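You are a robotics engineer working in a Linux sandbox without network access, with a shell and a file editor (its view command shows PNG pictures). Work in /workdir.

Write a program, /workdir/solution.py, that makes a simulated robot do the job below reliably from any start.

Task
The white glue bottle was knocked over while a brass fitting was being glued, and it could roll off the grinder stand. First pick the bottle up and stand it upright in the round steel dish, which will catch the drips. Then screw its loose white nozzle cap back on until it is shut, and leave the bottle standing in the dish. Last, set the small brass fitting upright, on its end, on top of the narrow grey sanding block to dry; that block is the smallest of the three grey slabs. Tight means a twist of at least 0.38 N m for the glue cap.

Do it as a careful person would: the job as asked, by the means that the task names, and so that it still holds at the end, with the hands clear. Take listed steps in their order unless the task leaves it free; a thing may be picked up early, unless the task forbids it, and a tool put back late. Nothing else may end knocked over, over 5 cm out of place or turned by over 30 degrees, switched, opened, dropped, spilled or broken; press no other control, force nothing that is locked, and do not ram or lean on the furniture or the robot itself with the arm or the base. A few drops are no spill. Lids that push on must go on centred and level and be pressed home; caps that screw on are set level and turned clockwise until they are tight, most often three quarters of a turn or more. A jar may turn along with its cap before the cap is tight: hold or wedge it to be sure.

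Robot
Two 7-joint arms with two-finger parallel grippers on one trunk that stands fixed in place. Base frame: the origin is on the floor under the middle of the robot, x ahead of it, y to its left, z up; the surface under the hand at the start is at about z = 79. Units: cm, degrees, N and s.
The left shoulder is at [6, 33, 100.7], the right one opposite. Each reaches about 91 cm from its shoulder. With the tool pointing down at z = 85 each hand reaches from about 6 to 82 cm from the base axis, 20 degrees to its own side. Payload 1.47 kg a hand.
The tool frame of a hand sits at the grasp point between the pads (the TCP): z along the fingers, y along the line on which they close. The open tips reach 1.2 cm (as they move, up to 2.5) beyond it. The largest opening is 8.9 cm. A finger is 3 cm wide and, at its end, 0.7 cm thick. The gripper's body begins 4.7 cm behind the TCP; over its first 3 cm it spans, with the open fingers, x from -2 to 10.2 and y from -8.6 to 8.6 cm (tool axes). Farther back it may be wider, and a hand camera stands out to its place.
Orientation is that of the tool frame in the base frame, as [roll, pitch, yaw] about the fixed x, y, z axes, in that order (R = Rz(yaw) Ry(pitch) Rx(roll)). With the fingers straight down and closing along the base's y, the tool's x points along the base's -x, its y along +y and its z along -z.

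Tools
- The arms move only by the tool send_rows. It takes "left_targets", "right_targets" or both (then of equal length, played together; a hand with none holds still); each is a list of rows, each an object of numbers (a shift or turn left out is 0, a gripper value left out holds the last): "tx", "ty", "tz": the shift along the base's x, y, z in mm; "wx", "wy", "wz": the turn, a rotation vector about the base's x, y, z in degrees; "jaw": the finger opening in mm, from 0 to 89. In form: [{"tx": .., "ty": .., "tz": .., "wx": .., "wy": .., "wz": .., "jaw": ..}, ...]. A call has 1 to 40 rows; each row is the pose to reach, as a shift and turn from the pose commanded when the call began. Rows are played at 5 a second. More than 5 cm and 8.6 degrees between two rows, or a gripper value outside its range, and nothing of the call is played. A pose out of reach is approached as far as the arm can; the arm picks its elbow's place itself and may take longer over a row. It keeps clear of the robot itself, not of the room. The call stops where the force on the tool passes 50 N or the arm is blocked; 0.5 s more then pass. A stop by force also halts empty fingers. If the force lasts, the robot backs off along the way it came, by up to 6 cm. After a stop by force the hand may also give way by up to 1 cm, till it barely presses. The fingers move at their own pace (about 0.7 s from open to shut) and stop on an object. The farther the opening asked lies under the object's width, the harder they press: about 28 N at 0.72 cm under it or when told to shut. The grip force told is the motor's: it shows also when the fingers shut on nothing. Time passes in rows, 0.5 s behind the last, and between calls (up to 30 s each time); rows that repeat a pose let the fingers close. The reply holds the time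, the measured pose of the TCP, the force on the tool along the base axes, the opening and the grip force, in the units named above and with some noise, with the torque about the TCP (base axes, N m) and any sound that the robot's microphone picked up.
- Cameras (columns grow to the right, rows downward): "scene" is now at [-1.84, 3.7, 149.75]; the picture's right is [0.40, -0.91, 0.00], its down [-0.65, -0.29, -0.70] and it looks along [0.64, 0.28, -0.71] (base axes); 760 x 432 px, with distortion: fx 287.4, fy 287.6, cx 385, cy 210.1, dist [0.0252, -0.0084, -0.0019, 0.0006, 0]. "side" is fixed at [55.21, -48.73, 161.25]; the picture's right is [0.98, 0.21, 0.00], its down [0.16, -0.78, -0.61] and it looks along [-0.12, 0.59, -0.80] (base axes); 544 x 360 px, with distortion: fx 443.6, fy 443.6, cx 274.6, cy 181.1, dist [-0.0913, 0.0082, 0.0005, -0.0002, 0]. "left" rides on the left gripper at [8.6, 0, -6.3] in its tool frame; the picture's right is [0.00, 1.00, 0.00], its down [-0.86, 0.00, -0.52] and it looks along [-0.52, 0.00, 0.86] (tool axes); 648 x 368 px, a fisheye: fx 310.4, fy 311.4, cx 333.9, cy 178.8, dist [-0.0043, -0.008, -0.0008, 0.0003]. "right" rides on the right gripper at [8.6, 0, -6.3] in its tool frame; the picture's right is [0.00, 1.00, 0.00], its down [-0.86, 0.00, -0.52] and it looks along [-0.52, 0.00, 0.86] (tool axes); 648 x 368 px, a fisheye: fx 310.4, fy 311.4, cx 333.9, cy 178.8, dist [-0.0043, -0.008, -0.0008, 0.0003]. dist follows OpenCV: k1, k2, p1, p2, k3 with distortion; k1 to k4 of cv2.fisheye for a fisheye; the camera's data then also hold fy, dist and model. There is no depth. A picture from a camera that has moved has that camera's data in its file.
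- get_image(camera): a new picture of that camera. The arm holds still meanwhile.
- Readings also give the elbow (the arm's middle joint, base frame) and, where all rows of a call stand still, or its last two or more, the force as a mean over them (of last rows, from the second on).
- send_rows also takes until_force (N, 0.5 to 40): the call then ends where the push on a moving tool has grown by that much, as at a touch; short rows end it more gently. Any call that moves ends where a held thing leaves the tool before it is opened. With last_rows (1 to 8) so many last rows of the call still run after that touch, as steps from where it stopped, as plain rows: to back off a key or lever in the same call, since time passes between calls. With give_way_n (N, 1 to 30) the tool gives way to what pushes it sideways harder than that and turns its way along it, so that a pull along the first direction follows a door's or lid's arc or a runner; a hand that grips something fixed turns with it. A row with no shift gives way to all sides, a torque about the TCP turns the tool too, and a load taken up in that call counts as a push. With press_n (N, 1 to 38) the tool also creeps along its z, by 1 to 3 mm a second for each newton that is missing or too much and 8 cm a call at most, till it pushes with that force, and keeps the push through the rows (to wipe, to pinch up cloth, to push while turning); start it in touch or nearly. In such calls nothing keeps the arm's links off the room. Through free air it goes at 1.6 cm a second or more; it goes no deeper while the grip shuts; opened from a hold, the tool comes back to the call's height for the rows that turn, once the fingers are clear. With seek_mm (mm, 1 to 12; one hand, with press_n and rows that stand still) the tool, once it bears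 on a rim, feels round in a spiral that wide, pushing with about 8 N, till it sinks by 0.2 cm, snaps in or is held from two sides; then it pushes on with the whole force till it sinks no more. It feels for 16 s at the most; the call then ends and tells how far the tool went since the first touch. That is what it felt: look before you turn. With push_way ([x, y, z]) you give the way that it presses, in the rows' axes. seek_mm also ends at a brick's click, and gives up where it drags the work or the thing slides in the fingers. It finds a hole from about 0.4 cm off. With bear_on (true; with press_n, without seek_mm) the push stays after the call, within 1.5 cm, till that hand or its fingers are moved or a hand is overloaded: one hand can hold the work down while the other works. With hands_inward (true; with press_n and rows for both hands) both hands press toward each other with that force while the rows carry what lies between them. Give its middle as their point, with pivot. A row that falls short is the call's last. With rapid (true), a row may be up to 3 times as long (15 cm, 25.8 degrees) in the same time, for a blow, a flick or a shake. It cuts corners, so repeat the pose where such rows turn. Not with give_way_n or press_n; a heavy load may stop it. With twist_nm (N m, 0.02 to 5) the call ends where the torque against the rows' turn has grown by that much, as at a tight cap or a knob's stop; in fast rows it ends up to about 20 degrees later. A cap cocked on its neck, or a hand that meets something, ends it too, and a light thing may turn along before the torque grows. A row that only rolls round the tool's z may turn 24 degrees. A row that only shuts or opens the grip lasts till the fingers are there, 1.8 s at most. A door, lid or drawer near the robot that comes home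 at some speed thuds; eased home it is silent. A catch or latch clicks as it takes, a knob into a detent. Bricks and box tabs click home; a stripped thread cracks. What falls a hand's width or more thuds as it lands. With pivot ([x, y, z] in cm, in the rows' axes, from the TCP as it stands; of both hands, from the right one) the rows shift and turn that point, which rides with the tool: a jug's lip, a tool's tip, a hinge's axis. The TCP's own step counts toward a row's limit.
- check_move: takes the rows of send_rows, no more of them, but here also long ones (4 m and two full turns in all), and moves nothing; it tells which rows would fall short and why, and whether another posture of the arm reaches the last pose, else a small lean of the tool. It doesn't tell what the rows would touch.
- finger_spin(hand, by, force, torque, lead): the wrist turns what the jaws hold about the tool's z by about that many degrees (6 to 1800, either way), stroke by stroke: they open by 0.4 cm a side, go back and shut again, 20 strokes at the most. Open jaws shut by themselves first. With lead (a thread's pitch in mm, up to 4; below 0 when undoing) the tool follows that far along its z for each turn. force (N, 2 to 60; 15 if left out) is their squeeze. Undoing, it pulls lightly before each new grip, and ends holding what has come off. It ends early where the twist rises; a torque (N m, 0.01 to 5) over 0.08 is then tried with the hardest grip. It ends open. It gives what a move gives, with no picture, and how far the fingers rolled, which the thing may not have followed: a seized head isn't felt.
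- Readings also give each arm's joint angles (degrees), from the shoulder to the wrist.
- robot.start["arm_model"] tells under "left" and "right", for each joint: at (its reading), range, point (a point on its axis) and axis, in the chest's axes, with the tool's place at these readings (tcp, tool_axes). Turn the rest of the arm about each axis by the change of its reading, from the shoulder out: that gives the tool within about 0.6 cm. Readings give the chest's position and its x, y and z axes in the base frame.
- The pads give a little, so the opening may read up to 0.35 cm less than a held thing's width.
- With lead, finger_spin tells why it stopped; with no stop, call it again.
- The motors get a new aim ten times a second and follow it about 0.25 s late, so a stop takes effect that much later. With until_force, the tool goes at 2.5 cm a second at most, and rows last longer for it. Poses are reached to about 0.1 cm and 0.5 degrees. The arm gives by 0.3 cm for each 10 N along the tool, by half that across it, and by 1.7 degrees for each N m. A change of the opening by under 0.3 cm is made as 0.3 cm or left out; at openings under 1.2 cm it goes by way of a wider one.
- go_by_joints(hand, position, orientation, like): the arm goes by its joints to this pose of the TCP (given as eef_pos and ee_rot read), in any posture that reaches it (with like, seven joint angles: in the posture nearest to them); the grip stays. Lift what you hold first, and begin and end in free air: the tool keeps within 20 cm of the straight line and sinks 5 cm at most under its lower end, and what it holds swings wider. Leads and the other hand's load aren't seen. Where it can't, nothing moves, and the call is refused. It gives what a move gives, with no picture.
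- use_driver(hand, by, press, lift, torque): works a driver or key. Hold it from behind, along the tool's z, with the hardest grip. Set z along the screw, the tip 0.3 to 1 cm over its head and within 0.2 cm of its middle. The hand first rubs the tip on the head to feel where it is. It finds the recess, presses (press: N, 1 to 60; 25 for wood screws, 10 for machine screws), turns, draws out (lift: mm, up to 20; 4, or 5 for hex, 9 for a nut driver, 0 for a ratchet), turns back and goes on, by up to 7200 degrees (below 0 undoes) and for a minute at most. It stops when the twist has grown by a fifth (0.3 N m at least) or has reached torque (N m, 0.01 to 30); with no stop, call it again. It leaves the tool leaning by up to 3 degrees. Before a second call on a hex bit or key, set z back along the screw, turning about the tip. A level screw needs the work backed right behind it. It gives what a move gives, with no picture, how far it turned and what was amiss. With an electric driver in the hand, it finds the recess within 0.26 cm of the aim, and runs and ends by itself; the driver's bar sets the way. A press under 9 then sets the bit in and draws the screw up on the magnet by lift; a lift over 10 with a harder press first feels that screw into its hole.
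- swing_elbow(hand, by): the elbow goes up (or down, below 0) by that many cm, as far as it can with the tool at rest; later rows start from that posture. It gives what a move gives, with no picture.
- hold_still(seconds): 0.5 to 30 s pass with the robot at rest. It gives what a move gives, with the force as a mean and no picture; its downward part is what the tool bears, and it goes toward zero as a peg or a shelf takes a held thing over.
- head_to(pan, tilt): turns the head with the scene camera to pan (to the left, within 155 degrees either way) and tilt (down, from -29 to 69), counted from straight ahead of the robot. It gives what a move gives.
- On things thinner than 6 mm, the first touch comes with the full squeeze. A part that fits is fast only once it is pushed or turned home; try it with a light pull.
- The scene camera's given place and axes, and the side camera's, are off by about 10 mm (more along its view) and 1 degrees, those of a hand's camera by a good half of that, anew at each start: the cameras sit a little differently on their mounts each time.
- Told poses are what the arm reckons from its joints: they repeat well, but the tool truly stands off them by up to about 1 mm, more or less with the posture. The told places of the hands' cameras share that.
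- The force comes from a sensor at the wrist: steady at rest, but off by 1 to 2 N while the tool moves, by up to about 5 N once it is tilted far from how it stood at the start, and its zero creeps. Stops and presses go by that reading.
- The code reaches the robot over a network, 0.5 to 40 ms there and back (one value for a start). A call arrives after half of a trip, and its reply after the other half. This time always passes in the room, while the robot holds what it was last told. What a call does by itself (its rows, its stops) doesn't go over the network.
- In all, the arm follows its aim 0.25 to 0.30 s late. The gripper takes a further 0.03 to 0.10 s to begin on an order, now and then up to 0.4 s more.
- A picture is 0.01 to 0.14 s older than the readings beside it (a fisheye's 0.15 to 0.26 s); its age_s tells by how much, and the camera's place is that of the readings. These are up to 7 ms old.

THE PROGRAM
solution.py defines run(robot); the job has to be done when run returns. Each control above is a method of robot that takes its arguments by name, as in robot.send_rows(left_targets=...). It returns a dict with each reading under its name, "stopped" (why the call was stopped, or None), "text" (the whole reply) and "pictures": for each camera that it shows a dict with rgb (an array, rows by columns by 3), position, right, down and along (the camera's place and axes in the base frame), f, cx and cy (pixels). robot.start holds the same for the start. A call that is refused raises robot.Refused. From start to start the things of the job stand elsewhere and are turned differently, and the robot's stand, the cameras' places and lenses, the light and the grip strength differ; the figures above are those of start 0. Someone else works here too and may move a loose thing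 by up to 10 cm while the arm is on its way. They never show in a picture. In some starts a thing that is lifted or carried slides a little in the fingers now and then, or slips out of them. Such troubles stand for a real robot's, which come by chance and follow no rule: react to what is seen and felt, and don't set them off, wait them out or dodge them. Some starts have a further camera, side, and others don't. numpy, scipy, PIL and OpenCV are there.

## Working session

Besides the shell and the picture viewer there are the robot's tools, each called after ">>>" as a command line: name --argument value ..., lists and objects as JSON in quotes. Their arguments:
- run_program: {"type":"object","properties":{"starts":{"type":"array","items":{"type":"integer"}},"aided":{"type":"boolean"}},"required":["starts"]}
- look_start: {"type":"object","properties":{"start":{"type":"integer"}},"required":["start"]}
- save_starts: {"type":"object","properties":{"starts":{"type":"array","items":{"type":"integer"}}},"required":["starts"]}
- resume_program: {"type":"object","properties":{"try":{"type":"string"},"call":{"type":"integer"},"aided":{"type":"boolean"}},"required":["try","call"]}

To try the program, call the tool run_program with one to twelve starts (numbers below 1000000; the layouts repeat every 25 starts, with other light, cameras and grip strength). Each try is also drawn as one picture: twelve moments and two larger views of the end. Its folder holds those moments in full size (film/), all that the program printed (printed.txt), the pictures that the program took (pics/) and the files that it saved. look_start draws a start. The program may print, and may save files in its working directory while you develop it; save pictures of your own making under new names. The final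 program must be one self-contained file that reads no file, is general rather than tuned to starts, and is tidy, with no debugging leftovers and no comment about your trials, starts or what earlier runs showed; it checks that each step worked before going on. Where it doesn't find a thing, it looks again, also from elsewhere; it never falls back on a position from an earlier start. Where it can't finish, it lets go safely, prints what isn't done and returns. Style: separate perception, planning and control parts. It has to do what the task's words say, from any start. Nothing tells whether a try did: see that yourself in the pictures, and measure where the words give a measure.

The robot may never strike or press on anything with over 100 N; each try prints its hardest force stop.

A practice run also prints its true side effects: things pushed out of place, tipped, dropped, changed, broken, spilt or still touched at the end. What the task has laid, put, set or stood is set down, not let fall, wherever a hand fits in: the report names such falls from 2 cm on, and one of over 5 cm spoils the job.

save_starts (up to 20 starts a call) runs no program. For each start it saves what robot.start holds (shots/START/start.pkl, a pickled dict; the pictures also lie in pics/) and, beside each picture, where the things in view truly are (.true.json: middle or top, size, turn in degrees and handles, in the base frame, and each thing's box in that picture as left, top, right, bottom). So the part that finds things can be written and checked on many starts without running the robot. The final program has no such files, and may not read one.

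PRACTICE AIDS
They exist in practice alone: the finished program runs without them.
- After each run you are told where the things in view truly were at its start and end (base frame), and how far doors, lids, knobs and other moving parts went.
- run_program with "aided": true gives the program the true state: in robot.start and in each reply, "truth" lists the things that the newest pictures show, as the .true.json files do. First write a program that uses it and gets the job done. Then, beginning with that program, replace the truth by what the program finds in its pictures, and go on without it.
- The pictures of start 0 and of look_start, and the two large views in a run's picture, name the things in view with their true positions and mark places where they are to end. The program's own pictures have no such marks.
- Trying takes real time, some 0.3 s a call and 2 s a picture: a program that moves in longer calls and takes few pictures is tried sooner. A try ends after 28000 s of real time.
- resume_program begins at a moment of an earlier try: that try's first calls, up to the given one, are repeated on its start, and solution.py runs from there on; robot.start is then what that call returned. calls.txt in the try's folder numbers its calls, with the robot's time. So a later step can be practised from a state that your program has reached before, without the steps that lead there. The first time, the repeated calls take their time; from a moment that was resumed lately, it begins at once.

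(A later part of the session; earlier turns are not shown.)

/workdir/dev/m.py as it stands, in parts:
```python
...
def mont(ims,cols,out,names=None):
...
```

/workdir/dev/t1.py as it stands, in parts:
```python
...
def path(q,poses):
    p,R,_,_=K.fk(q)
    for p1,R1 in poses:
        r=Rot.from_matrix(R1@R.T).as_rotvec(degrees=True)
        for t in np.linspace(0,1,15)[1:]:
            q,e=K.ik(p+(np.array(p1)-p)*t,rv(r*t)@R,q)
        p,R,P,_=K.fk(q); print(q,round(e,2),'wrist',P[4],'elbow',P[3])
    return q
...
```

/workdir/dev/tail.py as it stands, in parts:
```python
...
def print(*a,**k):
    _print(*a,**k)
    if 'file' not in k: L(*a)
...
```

>>> run_program --starts '[9901,10403,20709,31612]'

```text
start 9901: the program ran to its end; ended at 350 s after 211 calls; force stops 0; side effects: none; picture: runs/027_start9901/film.png
truly, at the start (base frame, cm): wood glue bottle middle [34.3, 15.1, 82.6], turned -90.0 degrees; steel parts dish middle [45.4, -0.8, 81.1], turned 176.0 degrees; brass fitting middle [45.0, 11.0, 80.6], turned -90.0 degrees; grey sanding block middle [68.1, 6.7, 84.0], turned -145.0 degrees; eye shield middle [57.0, -13.4, 106.1], turned to 0.0 degrees (shut 100.0, open 0.0); tool rest middle [48.6, -13.5, 88.0], slid to 0.0 (shut 0.0, open 2.2); tool rest clamp knob middle [47.7, -17.1, 87.1], turned to 180.0 degrees (shut 0.0, open 180.0); grinding wheel middle [59.2, -13.7, 89.7], turned to 0.0 degrees (shut 0.0, open 360.0); grinder switch middle [50.7, -24.5, 82.1], turned to -14.0 degrees (shut -14.0, open 14.0); glue cap middle [35.0, -5.0, 81.1], turned -90.0 degrees; fittings box middle [55.2, 21.6, 89.0], turned -57.0 degrees; belt roller middle [32.9, -35.3, 87.9], turned to 0.0 degrees (shut 0.0, open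 360.0); clear fittings pack middle [61.1, 21.1, 86.8], turned -57.0 degrees; concrete paver middle [52.4, 38.7, 81.5], turned -57.0 degrees; orange rag middle [72.4, -5.2, 83.1], its own corners [[63.6, -0.3, 79.5], [62.3, -9.6, 79.2], [83.5, -13.3, 80.3], [82.2, 7.6, 81.0]], 49% lying open; grey lapping stone middle [58.5, 42.7, 85.5], turned -31.0 degrees
truly, at the end (base frame, cm): wood glue bottle middle [45.5, -0.9, 88.7], turned 154.0 degrees; steel parts dish middle [45.4, -0.8, 81.1], turned 175.0 degrees; brass fitting middle [67.9, 6.3, 87.6], turned -79.0 degrees; grey sanding block middle [68.2, 6.6, 84.0], turned -145.0 degrees; belt roller middle [32.9, -35.3, 87.9], turned to 0.0 degrees (shut 0.0, open 360.0); quench pot middle [37.0, -55.0, 83.5], turned -90.0 degrees; tool rest clamp knob middle [47.7, -17.1, 87.1], turned to 180.0 degrees (shut 0.0, open 180.0); eye shield middle [57.0, -13.4, 106.1], turned to 0.0 degrees (shut 100.0, open 0.0); tool rest middle [48.6, -13.5, 88.0], slid to 0.0 (shut 0.0, open 2.2); concrete paver middle [52.4, 38.7, 81.5], turned -57.0 degrees; grinder switch middle [50.7, -24.5, 82.1], turned to -14.0 degrees (shut -14.0, open 14.0); fittings box middle [55.2, 21.6, 89.0], turned -57.0 degrees; glue cap middle [45.5, -0.9, 99.2], turned 12.0 degrees; grey lapping stone middle [58.5, 42.7, 85.5], turned -31.0 degrees
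truly, parts that move: eye shield turns from 100 (shut) to 0 (open) degrees: 0 at the start, 0 to 0 on the way, 0 at the end; tool rest slides from 0 (shut) to 22 (open) mm: 0 at the start, 0 to 0 on the way, 0 at the end; tool rest clamp knob turns from 0 (shut) to 180 (open) degrees: 180 at the start, 180 to 180 on the way, 180 at the end; grinding wheel turns from 0 (shut) to 360 (open) degrees: 0 at the start, 0 to 0 on the way, 0 at the end; grinder switch turns from -14 (shut) to 14 (open) degrees: -14 at the start, -14 to -14 on the way, -14 at the end; belt roller turns from 0 (shut) to 360 (open) degrees: 0 at the start, 0 to 0 on the way, 0 at the end
done: stand the glue bottle in the dish
cap tightened to 0.51 N m
done: screw the cap on
done: stand the brass fitting on the block

start 10403: the program ran to its end; ended at 388 s after 228 calls; force stops 0; side effects: none; picture: runs/027_start10403/film.png
truly, at the start (base frame, cm): wood glue bottle middle [34.3, 15.1, 82.6], turned -90.0 degrees; steel parts dish middle [46.8, -6.0, 81.1], turned -14.0 degrees; brass fitting middle [45.0, 11.0, 80.6], turned -90.0 degrees; grey sanding block middle [68.1, 6.7, 84.0], turned -145.0 degrees; eye shield middle [57.0, -13.4, 106.1], turned to 0.0 degrees (shut 100.0, open 0.0); fittings box middle [55.2, 21.6, 89.0], turned -57.0 degrees; concrete paver middle [52.4, 38.7, 81.5], turned -57.0 degrees; clear fittings pack middle [61.1, 21.1, 86.8], turned -57.0 degrees; grey lapping stone middle [58.5, 42.7, 85.5], turned -31.0 degrees; tool rest middle [48.6, -13.5, 88.0], slid to 0.0 (shut 0.0, open 2.2); tool rest clamp knob middle [47.7, -17.1, 87.1], turned to 180.0 degrees (shut 0.0, open 180.0); grinding wheel middle [59.2, -13.7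, 89.7], turned to 0.0 degrees (shut 0.0, open 360.0); glue cap middle [35.0, -5.0, 81.1], turned -90.0 degrees; grinder switch middle [50.7, -24.5, 82.1], turned to -14.0 degrees (shut -14.0, open 14.0); belt roller middle [32.9, -35.3, 87.9], turned to 0.0 degrees (shut 0.0, open 360.0); wide pine packer middle [68.2, 6.8, 80.5], turned -145.0 degrees
truly, at the end (base frame, cm): wood glue bottle middle [46.8, -5.2, 88.7], turned 153.0 degrees; steel parts dish middle [46.8, -6.0, 81.1], turned -14.0 degrees; brass fitting middle [68.0, 6.2, 87.6], turned -80.0 degrees; grey sanding block middle [68.2, 6.6, 84.0], turned -145.0 degrees; belt roller middle [32.9, -35.3, 87.9], turned to 0.0 degrees (shut 0.0, open 360.0); quench pot middle [37.0, -55.0, 83.5], turned -90.0 degrees; tool rest clamp knob middle [47.7, -17.1, 87.1], turned to 180.0 degrees (shut 0.0, open 180.0); glue cap middle [46.8, -5.2, 99.2], turned 71.0 degrees; eye shield middle [57.0, -13.4, 106.1], turned to 0.0 degrees (shut 100.0, open 0.0); tool rest middle [48.6, -13.5, 88.0], slid to 0.0 (shut 0.0, open 2.2); concrete paver middle [52.4, 38.7, 81.5], turned -57.0 degrees; grinder switch middle [50.7, -24.5, 82.1], turned to -14.0 degrees (shut -14.0, open 14.0); fittings box middle [55.2, 21.6, 89.0], turned -57.0 degrees; grey lapping stone middle [58.5, 42.7, 85.5], turned -31.0 degrees; rusty steel wedge middle [46.5, 69.0, 90.7], turned -12.0 degrees
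truly, parts that move: eye shield turns from 100 (shut) to 0 (open) degrees: 0 at the start, 0 to 0 on the way, 0 at the end; tool rest slides from 0 (shut) to 22 (open) mm: 0 at the start, 0 to 0 on the way, 0 at the end; tool rest clamp knob turns from 0 (shut) to 180 (open) degrees: 180 at the start, 180 to 180 on the way, 180 at the end; grinding wheel turns from 0 (shut) to 360 (open) degrees: 0 at the start, 0 to 0 on the way, 0 at the end; grinder switch turns from -14 (shut) to 14 (open) degrees: -14 at the start, -14 to -14 on the way, -14 at the end; belt roller turns from 0 (shut) to 360 (open) degrees: 0 at the start, 0 to 0 on the way, 0 at the end
done: stand the glue bottle in the dish
cap tightened to 0.52 N m
done: screw the cap on
done: stand the brass fitting on the block

start 20709: the program ran to its end; ended at 385 s after 219 calls; force stops 0; side effects: none; picture: runs/027_start20709/film.png
truly, at the start (base frame, cm): wood glue bottle middle [34.3, 15.1, 82.6], turned -90.0 degrees; steel parts dish middle [46.4, -4.3, 81.1], turned 87.0 degrees; brass fitting middle [45.0, 11.0, 80.6], turned -90.0 degrees; grey sanding block middle [68.2, 6.6, 84.0], turned -145.0 degrees; eye shield middle [57.0, -13.4, 106.1], turned to 0.0 degrees (shut 100.0, open 0.0); tool rest middle [48.6, -13.5, 88.0], slid to 0.0 (shut 0.0, open 2.2); tool rest clamp knob middle [47.7, -17.1, 87.1], turned to 180.0 degrees (shut 0.0, open 180.0); fittings box middle [55.2, 21.6, 89.0], turned -57.0 degrees; grinding wheel middle [59.2, -13.7, 89.7], turned to 0.0 degrees (shut 0.0, open 360.0); concrete paver middle [52.4, 38.7, 81.5], turned -57.0 degrees; glue cap middle [35.0, -5.0, 81.1], turned -90.0 degrees; grey lapping stone middle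 [58.5, 42.7, 85.5], turned -31.0 degrees; clear fittings pack middle [61.1, 21.1, 86.8], turned -57.0 degrees; grinder switch middle [50.7, -24.5, 82.1], turned to -14.0 degrees (shut -14.0, open 14.0); belt roller middle [32.9, -35.3, 87.9], turned to 0.0 degrees (shut 0.0, open 360.0); rusty steel wedge middle [46.5, 69.0, 90.7], turned -12.0 degrees
truly, at the end (base frame, cm): wood glue bottle middle [46.8, -4.4, 88.7], turned 141.0 degrees; steel parts dish middle [46.4, -4.3, 81.1], turned 87.0 degrees; brass fitting middle [67.9, 6.2, 87.6], turned -93.0 degrees; grey sanding block middle [68.2, 6.6, 84.0], turned -145.0 degrees; belt roller middle [32.9, -35.3, 87.9], turned to 0.0 degrees (shut 0.0, open 360.0); quench pot middle [37.0, -55.0, 83.5], turned -90.0 degrees; tool rest clamp knob middle [47.7, -17.1, 87.1], turned to 180.0 degrees (shut 0.0, open 180.0); eye shield middle [57.0, -13.4, 106.1], turned to 0.0 degrees (shut 100.0, open 0.0); tool rest middle [48.6, -13.5, 88.0], slid to 0.0 (shut 0.0, open 2.2); concrete paver middle [52.4, 38.7, 81.5], turned -57.0 degrees; grinder switch middle [50.7, -24.5, 82.1], turned to -14.0 degrees (shut -14.0, open 14.0); glue cap middle [46.8, -4.4, 99.2], turned -20.0 degrees; fittings box middle [55.2, 21.6, 89.0], turned -57.0 degrees; rusty steel wedge middle [46.5, 69.0, 90.7], turned -12.0 degrees
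truly, parts that move: eye shield turns from 100 (shut) to 0 (open) degrees: 0 at the start, 0 to 0 on the way, 0 at the end; tool rest slides from 0 (shut) to 22 (open) mm: 0 at the start, 0 to 0 on the way, 0 at the end; tool rest clamp knob turns from 0 (shut) to 180 (open) degrees: 180 at the start, 180 to 180 on the way, 180 at the end; grinding wheel turns from 0 (shut) to 360 (open) degrees: 0 at the start, 0 to 0 on the way, 0 at the end; grinder switch turns from -14 (shut) to 14 (open) degrees: -14 at the start, -14 to -14 on the way, -14 at the end; belt roller turns from 0 (shut) to 360 (open) degrees: 0 at the start, 0 to 0 on the way, 0 at the end
done: stand the glue bottle in the dish
cap tightened to 0.55 N m
done: screw the cap on
done: stand the brass fitting on the block

start 31612: the program ran to its end; ended at 355 s after 224 calls; force stops 0; side effects: none; picture: runs/027_start31612/film.png
truly, at the start (base frame, cm): wood glue bottle middle [34.3, 10.1, 82.6], turned -90.0 degrees; steel parts dish middle [46.4, -9.2, 81.1], turned 34.0 degrees; brass fitting middle [45.0, 6.0, 80.6], turned -90.0 degrees; grey sanding block middle [68.2, 1.6, 84.0], turned -145.0 degrees; eye shield middle [57.0, -18.4, 106.1], turned to 0.0 degrees (shut 100.0, open 0.0); tool rest middle [48.6, -18.5, 88.0], slid to 0.0 (shut 0.0, open 2.2); tool rest clamp knob middle [47.7, -22.1, 87.1], turned to 180.0 degrees (shut 0.0, open 180.0); grinding wheel middle [59.2, -18.7, 89.7], turned to 0.0 degrees (shut 0.0, open 360.0); fittings box middle [55.2, 16.6, 89.0], turned -57.0 degrees; grinder switch middle [50.7, -29.5, 82.1], turned to -14.0 degrees (shut -14.0, open 14.0); glue cap middle [35.0, -10.0, 81.1], turned -90.0 degrees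; clear fittings pack middle [61.1, 16.1, 86.8], turned -57.0 degrees; concrete paver middle [52.4, 33.7, 81.5], turned -57.0 degrees; belt roller middle [32.9, -40.3, 87.9], turned to 0.0 degrees (shut 0.0, open 360.0); grey lapping stone middle [58.5, 37.7, 85.5], turned -31.0 degrees; orange rag middle [72.4, -10.2, 83.1], its own corners [[63.6, -5.3, 79.5], [62.3, -14.6, 79.2], [83.5, -18.3, 80.3], [82.2, 2.5, 81.0]], 49% lying open
truly, at the end (base frame, cm): wood glue bottle middle [45.7, -9.4, 88.7], turned 141.0 degrees; steel parts dish middle [46.4, -9.2, 81.1], turned 34.0 degrees; brass fitting middle [68.0, 1.4, 87.6], turned -106.0 degrees; grey sanding block middle [68.2, 1.6, 84.0], turned -145.0 degrees; belt roller middle [32.9, -40.3, 87.9], turned to 0.0 degrees (shut 0.0, open 360.0); tool rest clamp knob middle [47.7, -22.1, 87.1], turned to 180.0 degrees (shut 0.0, open 180.0); glue cap middle [45.7, -9.4, 99.2], turned 55.0 degrees; eye shield middle [57.0, -18.4, 106.1], turned to 0.0 degrees (shut 100.0, open 0.0); tool rest middle [48.6, -18.5, 88.0], slid to 0.0 (shut 0.0, open 2.2); quench pot middle [37.0, -60.0, 83.5], turned -90.0 degrees; rusty steel wedge middle [46.5, 64.0, 90.7], turned -12.0 degrees; grinder switch middle [50.7, -29.5, 82.1], turned to -14.0 degrees (shut -14.0, open 14.0); concrete paver middle [52.4, 33.7, 81.5], turned -57.0 degrees; grey lapping stone middle [58.5, 37.7, 85.5], turned -31.0 degrees; fittings box middle [55.2, 16.6, 89.0], turned -57.0 degrees
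truly, parts that move: eye shield turns from 100 (shut) to 0 (open) degrees: 0 at the start, 0 to 0 on the way, 0 at the end; tool rest slides from 0 (shut) to 22 (open) mm: 0 at the start, 0 to 0 on the way, 0 at the end; tool rest clamp knob turns from 0 (shut) to 180 (open) degrees: 180 at the start, 180 to 180 on the way, 180 at the end; grinding wheel turns from 0 (shut) to 360 (open) degrees: 0 at the start, 0 to 0 on the way, 0 at the end; grinder switch turns from -14 (shut) to 14 (open) degrees: -14 at the start, -14 to -14 on the way, -14 at the end; belt roller turns from 0 (shut) to 360 (open) degrees: 0 at the start, 0 to 0 on the way, 0 at the end
done: stand the glue bottle in the dish
cap tightened to 0.54 N m
done: screw the cap on
done: stand the brass fitting on the block
```

```bash
cd /workdir; cd runs; python3 - <<'E'
import glob,cv2,sys,json
sys.path.insert(0,'/workdir/dev'); from m import mont
ims=[];names=[]
for r in ('025_start4320','026_start7754'):
    fs=sorted(f for f in glob.glob(r+'/pics/*.png') if not f.split('/')[-1].startswith('000'))
    n=[int(f.split('/')[-1][:3]) for f in fs]
    k=max(range(21,len(n)),key=lambda i:n[i]-n[i-1])
    for f in (fs[k],fs[-1],sorted(glob.glob(r+'/film/*'))[-1]):
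        im=cv2.imread(f); ims.append(cv2.resize(im,(486,276))); names.append(r[9:]+' '+f.split('/')[-1][:-4])
mont(ims,3,'/tmp/a.png',names)
E
```

```text
(no output)
```

View /tmp/a.png

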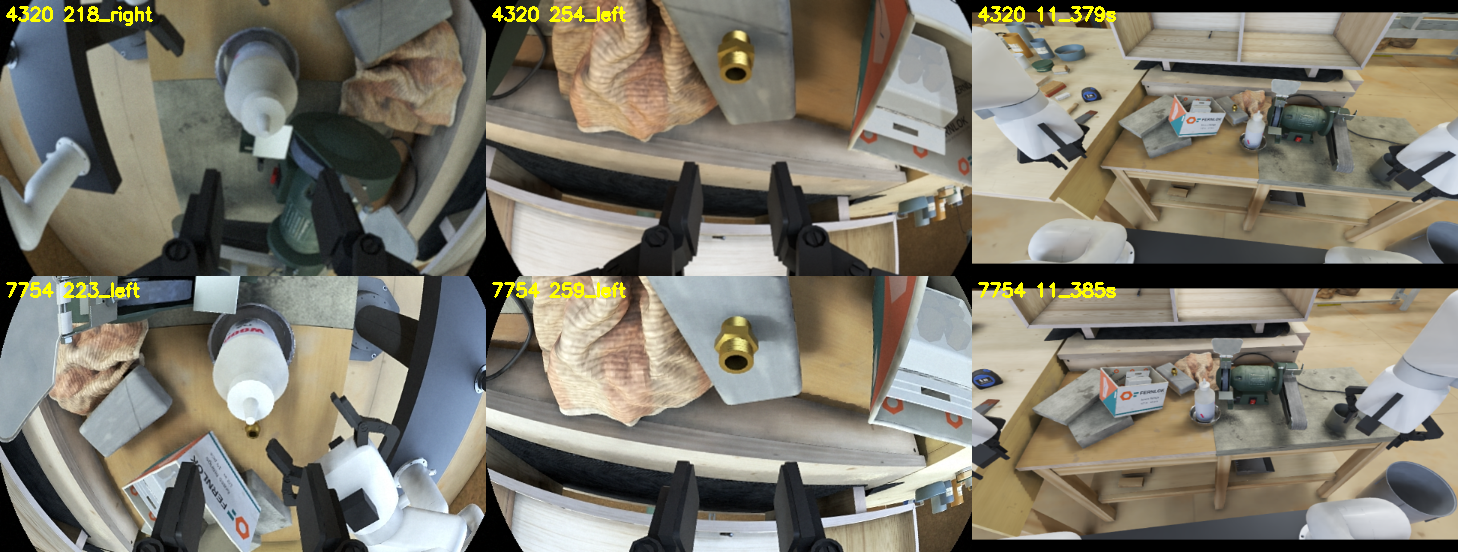

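```bash
cd /workdir && sed -n 1,60p solution.py; echo ......; grep -n "#" solution.py | grep -v "=====" | sed 's/^\([0-9]*\):.*#/\1: #/' | cut -c1-110; grep -n "print(" solution.py
```

```text
"""Stand the glue bottle in the dish, screw its cap on, and set the brass fitting on the sanding block.

The file has five parts: models, perception, planning, control, and the job that joins them.
Lengths are in cm, angles in degrees, forces in N, and places in the robot's base frame.
"""
import itertools
from contextlib import suppress
from dataclasses import dataclass, replace
from functools import lru_cache

import cv2
import numpy as np
from scipy import ndimage
from scipy.optimize import least_squares
from scipy.spatial.distance import cdist
from scipy.spatial.transform import Rotation

# ======================================================================================
# Models: geometry, the things of the job, and the robot
# ======================================================================================

X, Y, Z = np.eye(3)
TOOL_DOWN = np.diag([-1.0, 1.0, -1.0])
SIDE = {"left": 1, "right": -1}
OTHER = {"left": "right", "right": "left"}
TABLE_Z = 79.0
FULL_OPENING = 8.9


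class Setback(Exception):
    """A step did not work; the job looks again and tries anew."""


class NoWay(Setback):
    """There is no clear way for an arm to where it should go."""


def length(vectors):
    return np.linalg.norm(vectors, axis=-1)


def unit(vectors):
    return vectors / (length(vectors)[..., None] + 1e-12)


def rotation(rotvec):
    return cv2.Rodrigues(np.radians(np.asarray(rotvec, float)))[0]


def rotation_vector(matrix):
    return Rotation.from_matrix(matrix).as_rotvec(degrees=True)


def angle_between(a, b):
    return np.degrees(np.arctan2(length(np.cross(a, b)), a @ b))


def swing(a, b):
    """The smallest rotation vector that takes direction a to direction b."""
    axis = np.cross(a, b)
......
19: # Models: geometry, the things of the job, and the robot
281: # for each way it can lie: its tilt, and the height at which it is best seen
282: # weights of log RGB that make it stand out; None if only its edges do
283: # by how much it then stands out at least
284: # between the fingers
317: # Perception: cameras, the relief of the bench, and finding the things
437: # to save memory
623: # a cap would have fallen out by then
710: # cells that are well within the table top
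711: # until the bench is seen
827: # Planning: where to grip, where to look from, and by which way to get there
830: # the hand looks at a thing from this far before it goes in
831: # on its skirt
832: # the cap is this far over the neck when both are looked at
833: # kept to everything on an arm's way: the first that leaves a way
834: # margin and climb: a small part is carried low, so that it can't fall far
835: # one turn of the wrist on the cap
838: # about how far the arm sweeps for a degree of each joint
840: # a line of sight that passes clear of the fingers
910: # either end can be its top
1010: # by its ends
1256: # Control: the robot's calls and readings
1374: # The job: steps that each check their result, and what to do when one fails
1379: # N m: the twist aimed at, and the least that is accepted
1386: # for a hand that carries something: its stance where it took it
1389: # ---- getting about ----
1438: # ---- looking ----
1488: # ---- taking and setting down ----
1584: # ---- first: the bottle into the dish ----
1604: # ---- second: the cap onto the bottle ----
1637: # a cap that may hang in the thread must not be carried off
1667: # or the fingers slip
1703: # ---- last: the fitting onto the block ----
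1720: # ---- the whole ----
1765: # the last two: pictures that show too little
1669:        print(f"cap tightened to {greatest:.2f} N m")
1750:                print(f"while drawing back: {setback}")
1764:                    print(f"done: {name}")
1766:                print(f"setback: {setback}")
1770:        print("not done: " + "; ".join(name for name, _ in self.left_to_do()))
```

>>> run_program --starts '[42007,53013,64014,75016]'

```text
start 42007: the program ran to its end; ended at 367 s after 225 calls; force stops 0; side effects: none; picture: runs/028_start42007/film.png
truly, at the start (base frame, cm): wood glue bottle middle [39.3, 15.1, 82.6], turned -90.0 degrees; steel parts dish middle [52.9, -2.9, 81.1], turned -78.0 degrees; brass fitting middle [50.0, 11.0, 80.6], turned -90.0 degrees; grey sanding block middle [73.2, 6.6, 84.0], turned -145.0 degrees; eye shield middle [62.0, -13.4, 106.1], turned to 0.0 degrees (shut 100.0, open 0.0); tool rest middle [53.6, -13.5, 88.0], slid to 0.0 (shut 0.0, open 2.2); tool rest clamp knob middle [52.7, -17.1, 87.1], turned to 180.0 degrees (shut 0.0, open 180.0); grinding wheel middle [64.2, -13.7, 89.7], turned to 0.0 degrees (shut 0.0, open 360.0); glue cap middle [40.0, -5.0, 81.1], turned -90.0 degrees; grinder switch middle [55.7, -24.5, 82.1], turned to -14.0 degrees (shut -14.0, open 14.0); belt roller middle [37.9, -35.3, 87.9], turned to 0.0 degrees (shut 0.0, open 360.0); fittings box middle [60.2, 21.6, 89.0], turned -57.0 degrees; concrete paver middle [57.4, 38.7, 81.5], turned -57.0 degrees; clear fittings pack middle [66.1, 21.1, 86.8], turned -57.0 degrees; grey lapping stone middle [63.5, 42.7, 85.5], turned -31.0 degrees; orange rag middle [77.4, -5.2, 83.1], its own corners [[68.6,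 -0.3, 79.5], [67.3, -9.6, 79.2], [88.5, -13.3, 80.3], [87.2, 7.5, 81.0]], 49% lying open
truly, at the end (base frame, cm): wood glue bottle middle [52.7, -2.9, 88.7], turned 141.0 degrees; steel parts dish middle [52.9, -2.9, 81.1], turned -78.0 degrees; brass fitting middle [72.9, 6.4, 87.6], turned -103.0 degrees; grey sanding block middle [73.2, 6.6, 84.0], turned -145.0 degrees; belt roller middle [37.9, -35.3, 87.9], turned to 0.0 degrees (shut 0.0, open 360.0); quench pot middle [42.0, -55.0, 83.5], turned -90.0 degrees; tool rest clamp knob middle [52.7, -17.1, 87.1], turned to 180.0 degrees (shut 0.0, open 180.0)
truly, parts that move: eye shield turns from 100 (shut) to 0 (open) degrees: 0 at the start, 0 to 0 on the way, 0 at the end; tool rest slides from 0 (shut) to 22 (open) mm: 0 at the start, 0 to 0 on the way, 0 at the end; tool rest clamp knob turns from 0 (shut) to 180 (open) degrees: 180 at the start, 180 to 180 on the way, 180 at the end; grinding wheel turns from 0 (shut) to 360 (open) degrees: 0 at the start, 0 to 0 on the way, 0 at the end; grinder switch turns from -14 (shut) to 14 (open) degrees: -14 at the start, -14 to -14 on the way, -14 at the end; belt roller turns from 0 (shut) to 360 (open) degrees: 0 at the start, 0 to 0 on the way, 0 at the end
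done: stand the glue bottle in the dish
cap tightened to 0.56 N m
done: screw the cap on
done: stand the brass fitting on the block

start 53013: the program ran to its end; ended at 367 s after 222 calls; force stops 0; side effects: none; picture: runs/028_start53013/film.png
truly, at the start (base frame, cm): wood glue bottle middle [39.3, 15.1, 82.6], turned -90.0 degrees; steel parts dish middle [50.5, -5.1, 81.1], turned -9.0 degrees; brass fitting middle [50.0, 11.0, 80.6], turned -90.0 degrees; grey sanding block middle [73.1, 6.7, 84.0], turned -145.0 degrees; eye shield middle [62.0, -13.4, 106.1], turned to 0.0 degrees (shut 100.0, open 0.0); tool rest middle [53.6, -13.5, 88.0], slid to 0.0 (shut 0.0, open 2.2); tool rest clamp knob middle [52.7, -17.1, 87.1], turned to 180.0 degrees (shut 0.0, open 180.0); glue cap middle [40.0, -5.0, 81.1], turned -90.0 degrees; belt roller middle [37.9, -35.3, 87.9], turned to 0.0 degrees (shut 0.0, open 360.0); grinding wheel middle [64.2, -13.7, 89.7], turned to 0.0 degrees (shut 0.0, open 360.0); fittings box middle [60.2, 21.6, 89.0], turned -57.0 degrees; grinder switch middle [55.7, -24.5, 82.1], turned to -14.0 degrees (shut -14.0, open 14.0); concrete paver middle [57.4, 38.7, 81.5], turned -57.0 degrees; clear fittings pack middle [66.1, 21.1, 86.8], turned -57.0 degrees; grey lapping stone middle [63.5, 42.7, 85.5], turned -31.0 degrees
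truly, at the end (base frame, cm): wood glue bottle middle [50.2, -5.2, 88.7], turned 129.0 degrees; steel parts dish middle [50.5, -5.1, 81.1], turned -9.0 degrees; brass fitting middle [72.7, 6.3, 87.6], turned -103.0 degrees; grey sanding block middle [73.2, 6.6, 84.0], turned -145.0 degrees; belt roller middle [37.9, -35.3, 87.9], turned to 0.0 degrees (shut 0.0, open 360.0); quench pot middle [42.0, -55.0, 83.5], turned -90.0 degrees; tool rest clamp knob middle [52.7, -17.1, 87.1], turned to 180.0 degrees (shut 0.0, open 180.0); glue cap middle [50.2, -5.2, 99.2], turned -18.0 degrees
truly, parts that move: eye shield turns from 100 (shut) to 0 (open) degrees: 0 at the start, 0 to 0 on the way, 0 at the end; tool rest slides from 0 (shut) to 22 (open) mm: 0 at the start, 0 to 0 on the way, 0 at the end; tool rest clamp knob turns from 0 (shut) to 180 (open) degrees: 180 at the start, 180 to 180 on the way, 180 at the end; belt roller turns from 0 (shut) to 360 (open) degrees: 0 at the start, 0 to 0 on the way, 0 at the end; grinding wheel turns from 0 (shut) to 360 (open) degrees: 0 at the start, 0 to 0 on the way, 0 at the end; grinder switch turns from -14 (shut) to 14 (open) degrees: -14 at the start, -14 to -14 on the way, -14 at the end
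done: stand the glue bottle in the dish
cap tightened to 0.52 N m
done: screw the cap on
done: stand the brass fitting on the block

start 64014: the program ran to its end; ended at 391 s after 226 calls; force stops 0; side effects: none; picture: runs/028_start64014/film.png
truly, at the start (base frame, cm): wood glue bottle middle [39.3, 15.1, 82.6], turned -90.0 degrees; steel parts dish middle [50.7, -1.5, 81.1], turned 87.0 degrees; brass fitting middle [50.0, 11.0, 80.6], turned -90.0 degrees; grey sanding block middle [73.2, 6.6, 84.0], turned -145.0 degrees; eye shield middle [62.0, -13.4, 106.1], turned to 0.0 degrees (shut 100.0, open 0.0); tool rest middle [53.6, -13.5, 88.0], slid to 0.0 (shut 0.0, open 2.2); tool rest clamp knob middle [52.7, -17.1, 87.1], turned to 180.0 degrees (shut 0.0, open 180.0); glue cap middle [40.0, -5.0, 81.1], turned -90.0 degrees; fittings box middle [60.2, 21.6, 89.0], turned -57.0 degrees; grinding wheel middle [64.2, -13.7, 89.7], turned to 0.0 degrees (shut 0.0, open 360.0); belt roller middle [37.9, -35.3, 87.9], turned to 0.0 degrees (shut 0.0, open 360.0); concrete paver middle [57.4, 38.7, 81.5], turned -57.0 degrees; grinder switch middle [55.7, -24.5, 82.1], turned to -14.0 degrees (shut -14.0, open 14.0); clear fittings pack middle [66.1, 21.1, 86.8], turned -57.0 degrees; grey lapping stone middle [63.5, 42.7, 85.5], turned -31.0 degrees
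truly, at the end (base frame, cm): wood glue bottle middle [50.7, -1.7, 88.7], turned 164.0 degrees; steel parts dish middle [50.7, -1.5, 81.1], turned 87.0 degrees; brass fitting middle [73.2, 6.5, 87.6], turned 46.0 degrees; grey sanding block middle [73.2, 6.6, 84.0], turned -145.0 degrees; belt roller middle [37.9, -35.3, 87.9], turned to 0.0 degrees (shut 0.0, open 360.0); quench pot middle [42.0, -55.0, 83.5], turned -90.0 degrees; tool rest clamp knob middle [52.7, -17.1, 87.1], turned to 180.0 degrees (shut 0.0, open 180.0)
truly, parts that move: eye shield turns from 100 (shut) to 0 (open) degrees: 0 at the start, 0 to 0 on the way, 0 at the end; tool rest slides from 0 (shut) to 22 (open) mm: 0 at the start, 0 to 0 on the way, 0 at the end; tool rest clamp knob turns from 0 (shut) to 180 (open) degrees: 180 at the start, 180 to 180 on the way, 180 at the end; grinding wheel turns from 0 (shut) to 360 (open) degrees: 0 at the start, 0 to 0 on the way, 0 at the end; belt roller turns from 0 (shut) to 360 (open) degrees: 0 at the start, 0 to 0 on the way, 0 at the end; grinder switch turns from -14 (shut) to 14 (open) degrees: -14 at the start, -14 to -14 on the way, -14 at the end
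done: stand the glue bottle in the dish
cap tightened to 0.52 N m
done: screw the cap on
done: stand the brass fitting on the block

start 75016: the program ran to its end; ended at 365 s after 217 calls; force stops 0; side effects: none; picture: runs/028_start75016/film.png
truly, at the start (base frame, cm): wood glue bottle middle [39.3, 5.1, 82.6], turned -90.0 degrees; steel parts dish middle [50.1, -14.8, 81.1], turned -12.0 degrees; brass fitting middle [50.0, 1.0, 80.6], turned -90.0 degrees; grey sanding block middle [73.1, -3.4, 84.0], turned -145.0 degrees; eye shield middle [62.0, -23.4, 106.1], turned to 0.0 degrees (shut 100.0, open 0.0); tool rest middle [53.6, -23.5, 88.0], slid to 0.0 (shut 0.0, open 2.2); tool rest clamp knob middle [52.7, -27.1, 87.1], turned to 180.0 degrees (shut 0.0, open 180.0); fittings box middle [60.2, 11.6, 89.0], turned -57.0 degrees; glue cap middle [40.0, -15.0, 81.1], turned -90.0 degrees; grinding wheel middle [64.2, -23.7, 89.7], turned to 0.0 degrees (shut 0.0, open 360.0); concrete paver middle [57.4, 28.7, 81.5], turned -57.0 degrees; clear fittings pack middle [66.1, 11.1, 86.8], turned -57.0 degrees; belt roller middle [37.9, -45.3, 87.9], turned to 0.0 degrees (shut 0.0, open 360.0); grinder switch middle [55.7, -34.5, 82.1], turned to -14.0 degrees (shut -14.0, open 14.0); grey lapping stone middle [63.5, 32.7, 85.5], turned -31.0 degrees; orange rag middle [77.4, -15.2, 83.1], its own corners [[68.6, -10.3, 79.5], [67.3, -19.6, 79.2], [88.5, -23.3, 80.3], [87.2, -2.5, 81.0]], 49% lying open
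truly, at the end (base frame, cm): wood glue bottle middle [50.1, -15.0, 88.7], turned 141.0 degrees; steel parts dish middle [50.1, -14.8, 81.1], turned -12.0 degrees; brass fitting middle [70.4, -5.1, 87.6], turned -102.0 degrees; grey sanding block middle [73.2, -3.4, 84.0], turned -145.0 degrees; belt roller middle [37.9, -45.3, 87.9], turned to 0.0 degrees (shut 0.0, open 360.0); glue cap middle [50.1, -15.0, 99.2], turned 115.0 degrees; tool rest clamp knob middle [52.7, -27.1, 87.1], turned to 180.0 degrees (shut 0.0, open 180.0); tool rest middle [53.6, -23.5, 88.0], slid to 0.0 (shut 0.0, open 2.2); rusty steel wedge middle [51.5, 59.0, 90.7], turned -12.0 degrees; eye shield middle [62.0, -23.4, 106.1], turned to 0.0 degrees (shut 100.0, open 0.0); grinder switch middle [55.7, -34.5, 82.1], turned to -14.0 degrees (shut -14.0, open 14.0); quench pot middle [42.0, -65.0, 83.5], turned -90.0 degrees
truly, parts that move: eye shield turns from 100 (shut) to 0 (open) degrees: 0 at the start, 0 to 0 on the way, 0 at the end; tool rest slides from 0 (shut) to 22 (open) mm: 0 at the start, 0 to 0 on the way, 0 at the end; tool rest clamp knob turns from 0 (shut) to 180 (open) degrees: 180 at the start, 180 to 180 on the way, 180 at the end; grinding wheel turns from 0 (shut) to 360 (open) degrees: 0 at the start, 0 to 0 on the way, 0 at the end; belt roller turns from 0 (shut) to 360 (open) degrees: 0 at the start, 0 to 0 on the way, 0 at the end; grinder switch turns from -14 (shut) to 14 (open) degrees: -14 at the start, -14 to -14 on the way, -14 at the end
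done: stand the glue bottle in the dish
cap tightened to 0.54 N m
done: screw the cap on
done: stand the brass fitting on the block
```

>>> run_program --starts '[86021,97022,108023,219024]'

```text
start 86021: the program ran to its end; ended at 399 s after 242 calls; force stops 0; side effects: none; picture: runs/029_start86021/film.png
truly, at the start (base frame, cm): wood glue bottle middle [39.3, 10.1, 82.6], turned -90.0 degrees; steel parts dish middle [49.7, -11.9, 81.1], turned 97.0 degrees; brass fitting middle [50.0, 6.0, 80.6], turned -90.0 degrees; grey sanding block middle [73.1, 1.7, 84.0], turned -145.0 degrees; tool rest middle [53.6, -18.5, 88.0], slid to 0.0 (shut 0.0, open 2.2); eye shield middle [62.0, -18.4, 106.1], turned to 0.0 degrees (shut 100.0, open 0.0); tool rest clamp knob middle [52.7, -22.1, 87.1], turned to 180.0 degrees (shut 0.0, open 180.0); fittings box middle [60.2, 16.6, 89.0], turned -57.0 degrees; glue cap middle [40.0, -10.0, 81.1], turned -90.0 degrees; grinding wheel middle [64.2, -18.7, 89.7], turned to 0.0 degrees (shut 0.0, open 360.0); grinder switch middle [55.7, -29.5, 82.1], turned to -14.0 degrees (shut -14.0, open 14.0); clear fittings pack middle [66.1, 16.1, 86.8], turned -57.0 degrees; concrete paver middle [57.4, 33.7, 81.5], turned -57.0 degrees; belt roller middle [37.9, -40.3, 87.9], turned to 0.0 degrees (shut 0.0, open 360.0); grey lapping stone middle [63.5, 37.7, 85.5], turned -31.0 degrees; orange rag middle [77.4, -10.2, 83.1], its own corners [[68.6, -5.3, 79.5], [67.3, -14.6, 79.2], [88.5, -18.3, 80.3], [87.2, 2.6, 81.0]], 49% lying open
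truly, at the end (base frame, cm): wood glue bottle middle [50.0, -11.1, 88.7], turned 117.0 degrees; steel parts dish middle [49.7, -11.9, 81.1], turned 97.0 degrees; brass fitting middle [73.3, 1.4, 87.6], turned -86.0 degrees; grey sanding block middle [73.1, 1.6, 84.0], turned -145.0 degrees; belt roller middle [37.9, -40.3, 87.9], turned to 0.0 degrees (shut 0.0, open 360.0); glue cap middle [50.0, -11.1, 99.2], turned -3.0 degrees; tool rest clamp knob middle [52.7, -22.1, 87.1], turned to 180.0 degrees (shut 0.0, open 180.0); quench pot middle [42.0, -60.0, 83.5], turned -90.0 degrees; tool rest middle [53.6, -18.5, 88.0], slid to 0.0 (shut 0.0, open 2.2); eye shield middle [62.0, -18.4, 106.1], turned to 0.0 degrees (shut 100.0, open 0.0); rusty steel wedge middle [51.5, 64.0, 90.7], turned -12.0 degrees
truly, parts that move: tool rest slides from 0 (shut) to 22 (open) mm: 0 at the start, 0 to 0 on the way, 0 at the end; eye shield turns from 100 (shut) to 0 (open) degrees: 0 at the start, 0 to 0 on the way, 0 at the end; tool rest clamp knob turns from 0 (shut) to 180 (open) degrees: 180 at the start, 180 to 180 on the way, 180 at the end; grinding wheel turns from 0 (shut) to 360 (open) degrees: 0 at the start, 0 to 0 on the way, 0 at the end; grinder switch turns from -14 (shut) to 14 (open) degrees: -14 at the start, -14 to -14 on the way, -14 at the end; belt roller turns from 0 (shut) to 360 (open) degrees: 0 at the start, 0 to 0 on the way, 0 at the end
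done: stand the glue bottle in the dish
cap tightened to 0.52 N m
done: screw the cap on
done: stand the brass fitting on the block

start 97022: the program ran to its end; ended at 364 s after 226 calls; force stops 0; side effects: none; picture: runs/029_start97022/film.png
truly, at the start (base frame, cm): wood glue bottle middle [39.3, 10.1, 82.6], turned -90.0 degrees; steel parts dish middle [49.6, -10.4, 81.1], turned 0.0 degrees; brass fitting middle [50.0, 6.0, 80.6], turned -90.0 degrees; grey sanding block middle [73.2, 1.6, 84.0], turned -145.0 degrees; tool rest middle [53.6, -18.5, 88.0], slid to 0.0 (shut 0.0, open 2.2); eye shield middle [62.0, -18.4, 106.1], turned to 0.0 degrees (shut 100.0, open 0.0); tool rest clamp knob middle [52.7, -22.1, 87.1], turned to 180.0 degrees (shut 0.0, open 180.0); glue cap middle [40.0, -10.0, 81.1], turned -90.0 degrees; grinding wheel middle [64.2, -18.7, 89.7], turned to 0.0 degrees (shut 0.0, open 360.0); grinder switch middle [55.7, -29.5, 82.1], turned to -14.0 degrees (shut -14.0, open 14.0); belt roller middle [37.9, -40.3, 87.9], turned to 0.0 degrees (shut 0.0, open 360.0); fittings box middle [60.2, 16.6, 89.0], turned -57.0 degrees; clear fittings pack middle [66.1, 16.1, 86.8], turned -57.0 degrees; orange rag middle [77.4, -10.2, 83.1], its own corners [[68.6, -5.3, 79.5], [67.3, -14.6, 79.2], [88.5, -18.3, 80.3], [87.2, 2.5, 81.0]], 49% lying open; wide pine packer middle [73.2, 1.8, 80.5], turned -145.0 degrees; concrete paver middle [57.4, 33.7, 81.5], turned -57.0 degrees
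truly, at the end (base frame, cm): wood glue bottle middle [49.3, -10.3, 88.7], turned 129.0 degrees; steel parts dish middle [49.6, -10.4, 81.1], turned 0.0 degrees; brass fitting middle [70.5, -0.1, 87.6], turned -115.0 degrees; grey sanding block middle [73.2, 1.6, 84.0], turned -145.0 degrees; belt roller middle [37.9, -40.3, 87.9], turned to 0.0 degrees (shut 0.0, open 360.0); glue cap middle [49.3, -10.3, 99.2], turned -169.0 degrees; tool rest clamp knob middle [52.7, -22.1, 87.1], turned to 180.0 degrees (shut 0.0, open 180.0); quench pot middle [42.0, -60.0, 83.5], turned -90.0 degrees; tool rest middle [53.6, -18.5, 88.0], slid to 0.0 (shut 0.0, open 2.2); eye shield middle [62.0, -18.4, 106.1], turned to 0.0 degrees (shut 100.0, open 0.0); rusty steel wedge middle [51.5, 64.0, 90.7], turned -12.0 degrees
truly, parts that move: tool rest slides from 0 (shut) to 22 (open) mm: 0 at the start, 0 to 0 on the way, 0 at the end; eye shield turns from 100 (shut) to 0 (open) degrees: 0 at the start, 0 to 0 on the way, 0 at the end; tool rest clamp knob turns from 0 (shut) to 180 (open) degrees: 180 at the start, 180 to 180 on the way, 180 at the end; grinding wheel turns from 0 (shut) to 360 (open) degrees: 0 at the start, 0 to 0 on the way, 0 at the end; grinder switch turns from -14 (shut) to 14 (open) degrees: -14 at the start, -14 to -14 on the way, -14 at the end; belt roller turns from 0 (shut) to 360 (open) degrees: 0 at the start, 0 to 0 on the way, 0 at the end
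done: stand the glue bottle in the dish
cap tightened to 0.54 N m
done: screw the cap on
done: stand the brass fitting on the block

start 108023: the program ran to its end; ended at 453 s after 288 calls; force stops 0; side effects: none; picture: runs/029_start108023/film.png
truly, at the start (base frame, cm): wood glue bottle middle [44.3, 15.1, 82.6], turned -90.0 degrees; steel parts dish middle [56.2, -2.7, 81.1], turned 93.0 degrees; brass fitting middle [55.0, 11.0, 80.6], turned -90.0 degrees; grey sanding block middle [78.2, 6.6, 84.0], turned -145.0 degrees; glue cap middle [45.0, -5.0, 81.1], turned -90.0 degrees; tool rest middle [58.6, -13.5, 88.0], slid to 0.0 (shut 0.0, open 2.2); tool rest clamp knob middle [57.7, -17.1, 87.1], turned to 180.0 degrees (shut 0.0, open 180.0); eye shield middle [67.0, -13.4, 106.1], turned to 0.0 degrees (shut 100.0, open 0.0); belt roller middle [42.9, -35.3, 87.9], turned to 0.0 degrees (shut 0.0, open 360.0); fittings box middle [65.2, 21.6, 89.0], turned -57.0 degrees; grinding wheel middle [69.2, -13.7, 89.7], turned to 0.0 degrees (shut 0.0, open 360.0); grinder switch middle [60.7, -24.5, 82.1], turned to -14.0 degrees (shut -14.0, open 14.0); concrete paver middle [62.4, 38.7, 81.5], turned -57.0 degrees; clear fittings pack middle [71.1, 21.1, 86.8], turned -57.0 degrees; grey lapping stone middle [68.5, 42.7, 85.5], turned -31.0 degrees
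truly, at the end (base frame, cm): wood glue bottle middle [56.5, -2.8, 88.7], turned 164.0 degrees; steel parts dish middle [56.2, -2.7, 81.1], turned 93.0 degrees; brass fitting middle [77.7, 6.4, 87.6], turned -66.0 degrees; grey sanding block middle [78.2, 6.6, 84.0], turned -145.0 degrees; belt roller middle [42.9, -35.3, 87.9], turned to 0.0 degrees (shut 0.0, open 360.0); quench pot middle [47.0, -55.0, 83.5], turned -90.0 degrees
truly, parts that move: tool rest slides from 0 (shut) to 22 (open) mm: 0 at the start, 0 to 0 on the way, 0 at the end; tool rest clamp knob turns from 0 (shut) to 180 (open) degrees: 180 at the start, 180 to 180 on the way, 180 at the end; eye shield turns from 100 (shut) to 0 (open) degrees: 0 at the start, 0 to 0 on the way, 0 at the end; belt roller turns from 0 (shut) to 360 (open) degrees: 0 at the start, 0 to 0 on the way, 0 at the end; grinding wheel turns from 0 (shut) to 360 (open) degrees: 0 at the start, 0 to 0 on the way, 0 at the end; grinder switch turns from -14 (shut) to 14 (open) degrees: -14 at the start, -14 to -14 on the way, -14 at the end
done: stand the glue bottle in the dish
cap tightened to 0.51 N m
done: screw the cap on
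done: stand the brass fitting on the block

start 219024: the program ran to its end; ended at 385 s after 235 calls; force stops 0; side effects: none; picture: runs/029_start219024/film.png
truly, at the start (base frame, cm): wood glue bottle middle [39.3, 15.1, 82.6], turned -90.0 degrees; steel parts dish middle [55.0, 0.7, 81.1], turned -178.0 degrees; brass fitting middle [50.0, 11.0, 80.6], turned -90.0 degrees; grey sanding block middle [73.2, 6.6, 84.0], turned -145.0 degrees; eye shield middle [62.0, -13.4, 106.1], turned to 0.0 degrees (shut 100.0, open 0.0); fittings box middle [60.2, 21.6, 89.0], turned -57.0 degrees; tool rest middle [53.6, -13.5, 88.0], slid to 0.0 (shut 0.0, open 2.2); tool rest clamp knob middle [52.7, -17.1, 87.1], turned to 180.0 degrees (shut 0.0, open 180.0); glue cap middle [40.0, -5.0, 81.1], turned -90.0 degrees; concrete paver middle [57.4, 38.7, 81.5], turned -57.0 degrees; belt roller middle [37.9, -35.3, 87.9], turned to 0.0 degrees (shut 0.0, open 360.0); clear fittings pack middle [66.1, 21.1, 86.8], turned -57.0 degrees; grinding wheel middle [64.2, -13.7, 89.7], turned to 0.0 degrees (shut 0.0, open 360.0); grey lapping stone middle [63.5, 42.7, 85.5], turned -31.0 degrees; grinder switch middle [55.7, -24.5, 82.1], turned to -14.0 degrees (shut -14.0, open 14.0)
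truly, at the end (base frame, cm): wood glue bottle middle [55.4, 0.8, 88.7], turned 177.0 degrees; steel parts dish middle [55.0, 0.7, 81.1], turned -178.0 degrees; brass fitting middle [73.1, 6.5, 87.6], turned -62.0 degrees; grey sanding block middle [73.2, 6.6, 84.0], turned -145.0 degrees; belt roller middle [37.9, -35.3, 87.9], turned to 0.0 degrees (shut 0.0, open 360.0); quench pot middle [42.0, -55.0, 83.5], turned -90.0 degrees; tool rest clamp knob middle [52.7, -17.1, 87.1], turned to 180.0 degrees (shut 0.0, open 180.0)
truly, parts that move: eye shield turns from 100 (shut) to 0 (open) degrees: 0 at the start, 0 to 0 on the way, 0 at the end; tool rest slides from 0 (shut) to 22 (open) mm: 0 at the start, 0 to 0 on the way, 0 at the end; tool rest clamp knob turns from 0 (shut) to 180 (open) degrees: 180 at the start, 180 to 180 on the way, 180 at the end; belt roller turns from 0 (shut) to 360 (open) degrees: 0 at the start, 0 to 0 on the way, 0 at the end; grinding wheel turns from 0 (shut) to 360 (open) degrees: 0 at the start, 0 to 0 on the way, 0 at the end; grinder switch turns from -14 (shut) to 14 (open) degrees: -14 at the start, -14 to -14 on the way, -14 at the end
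done: stand the glue bottle in the dish
cap tightened to 0.51 N m
done: screw the cap on
done: stand the brass fitting on the block
```

```bash
cd /workdir; md5sum solution.py runs/029_start108023/solution.py; cd runs; python3 - <<'E'
import glob,cv2,sys,json
sys.path.insert(0,'/workdir/dev'); from m import mont
ims=[];names=[]
for r in ('028_start42007','028_start64014','029_start108023','029_start219024'):
    fs=sorted(f for f in glob.glob(r+'/pics/*.png') if not f.split('/')[-1].startswith('000'))
    n=[int(f.split('/')[-1][:3]) for f in fs]
    k=max(range(21,len(n)),key=lambda i:n[i]-n[i-1])
    if '108023' in r: print([f.split('/')[-1][:-4] for f in fs[20:]])
    for f in (fs[k],fs[-1],sorted(glob.glob(r+'/film/*'))[-1]):
        im=cv2.imread(f); ims.append(cv2.resize(im,(454,258))); names.append(r[9:]+' '+f.split('/')[-1][:-4])
mont(ims,3,'/tmp/a.png',names)
E
```

```text
685567423b915c92cff7ea69265d8de5  solution.py
685567423b915c92cff7ea69265d8de5  runs/029_start108023/solution.py
['098_right', '103_right', '117_left', '120_right', '135_right', '137_right', '143_right', '148_right', '165_left', '174_left', '182_left', '190_left', '200_left', '211_left', '220_left', '229_left', '237_left', '242_left', '246_right', '281_right', '283_right', '298_left', '303_left', '312_left', '320_left']
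```

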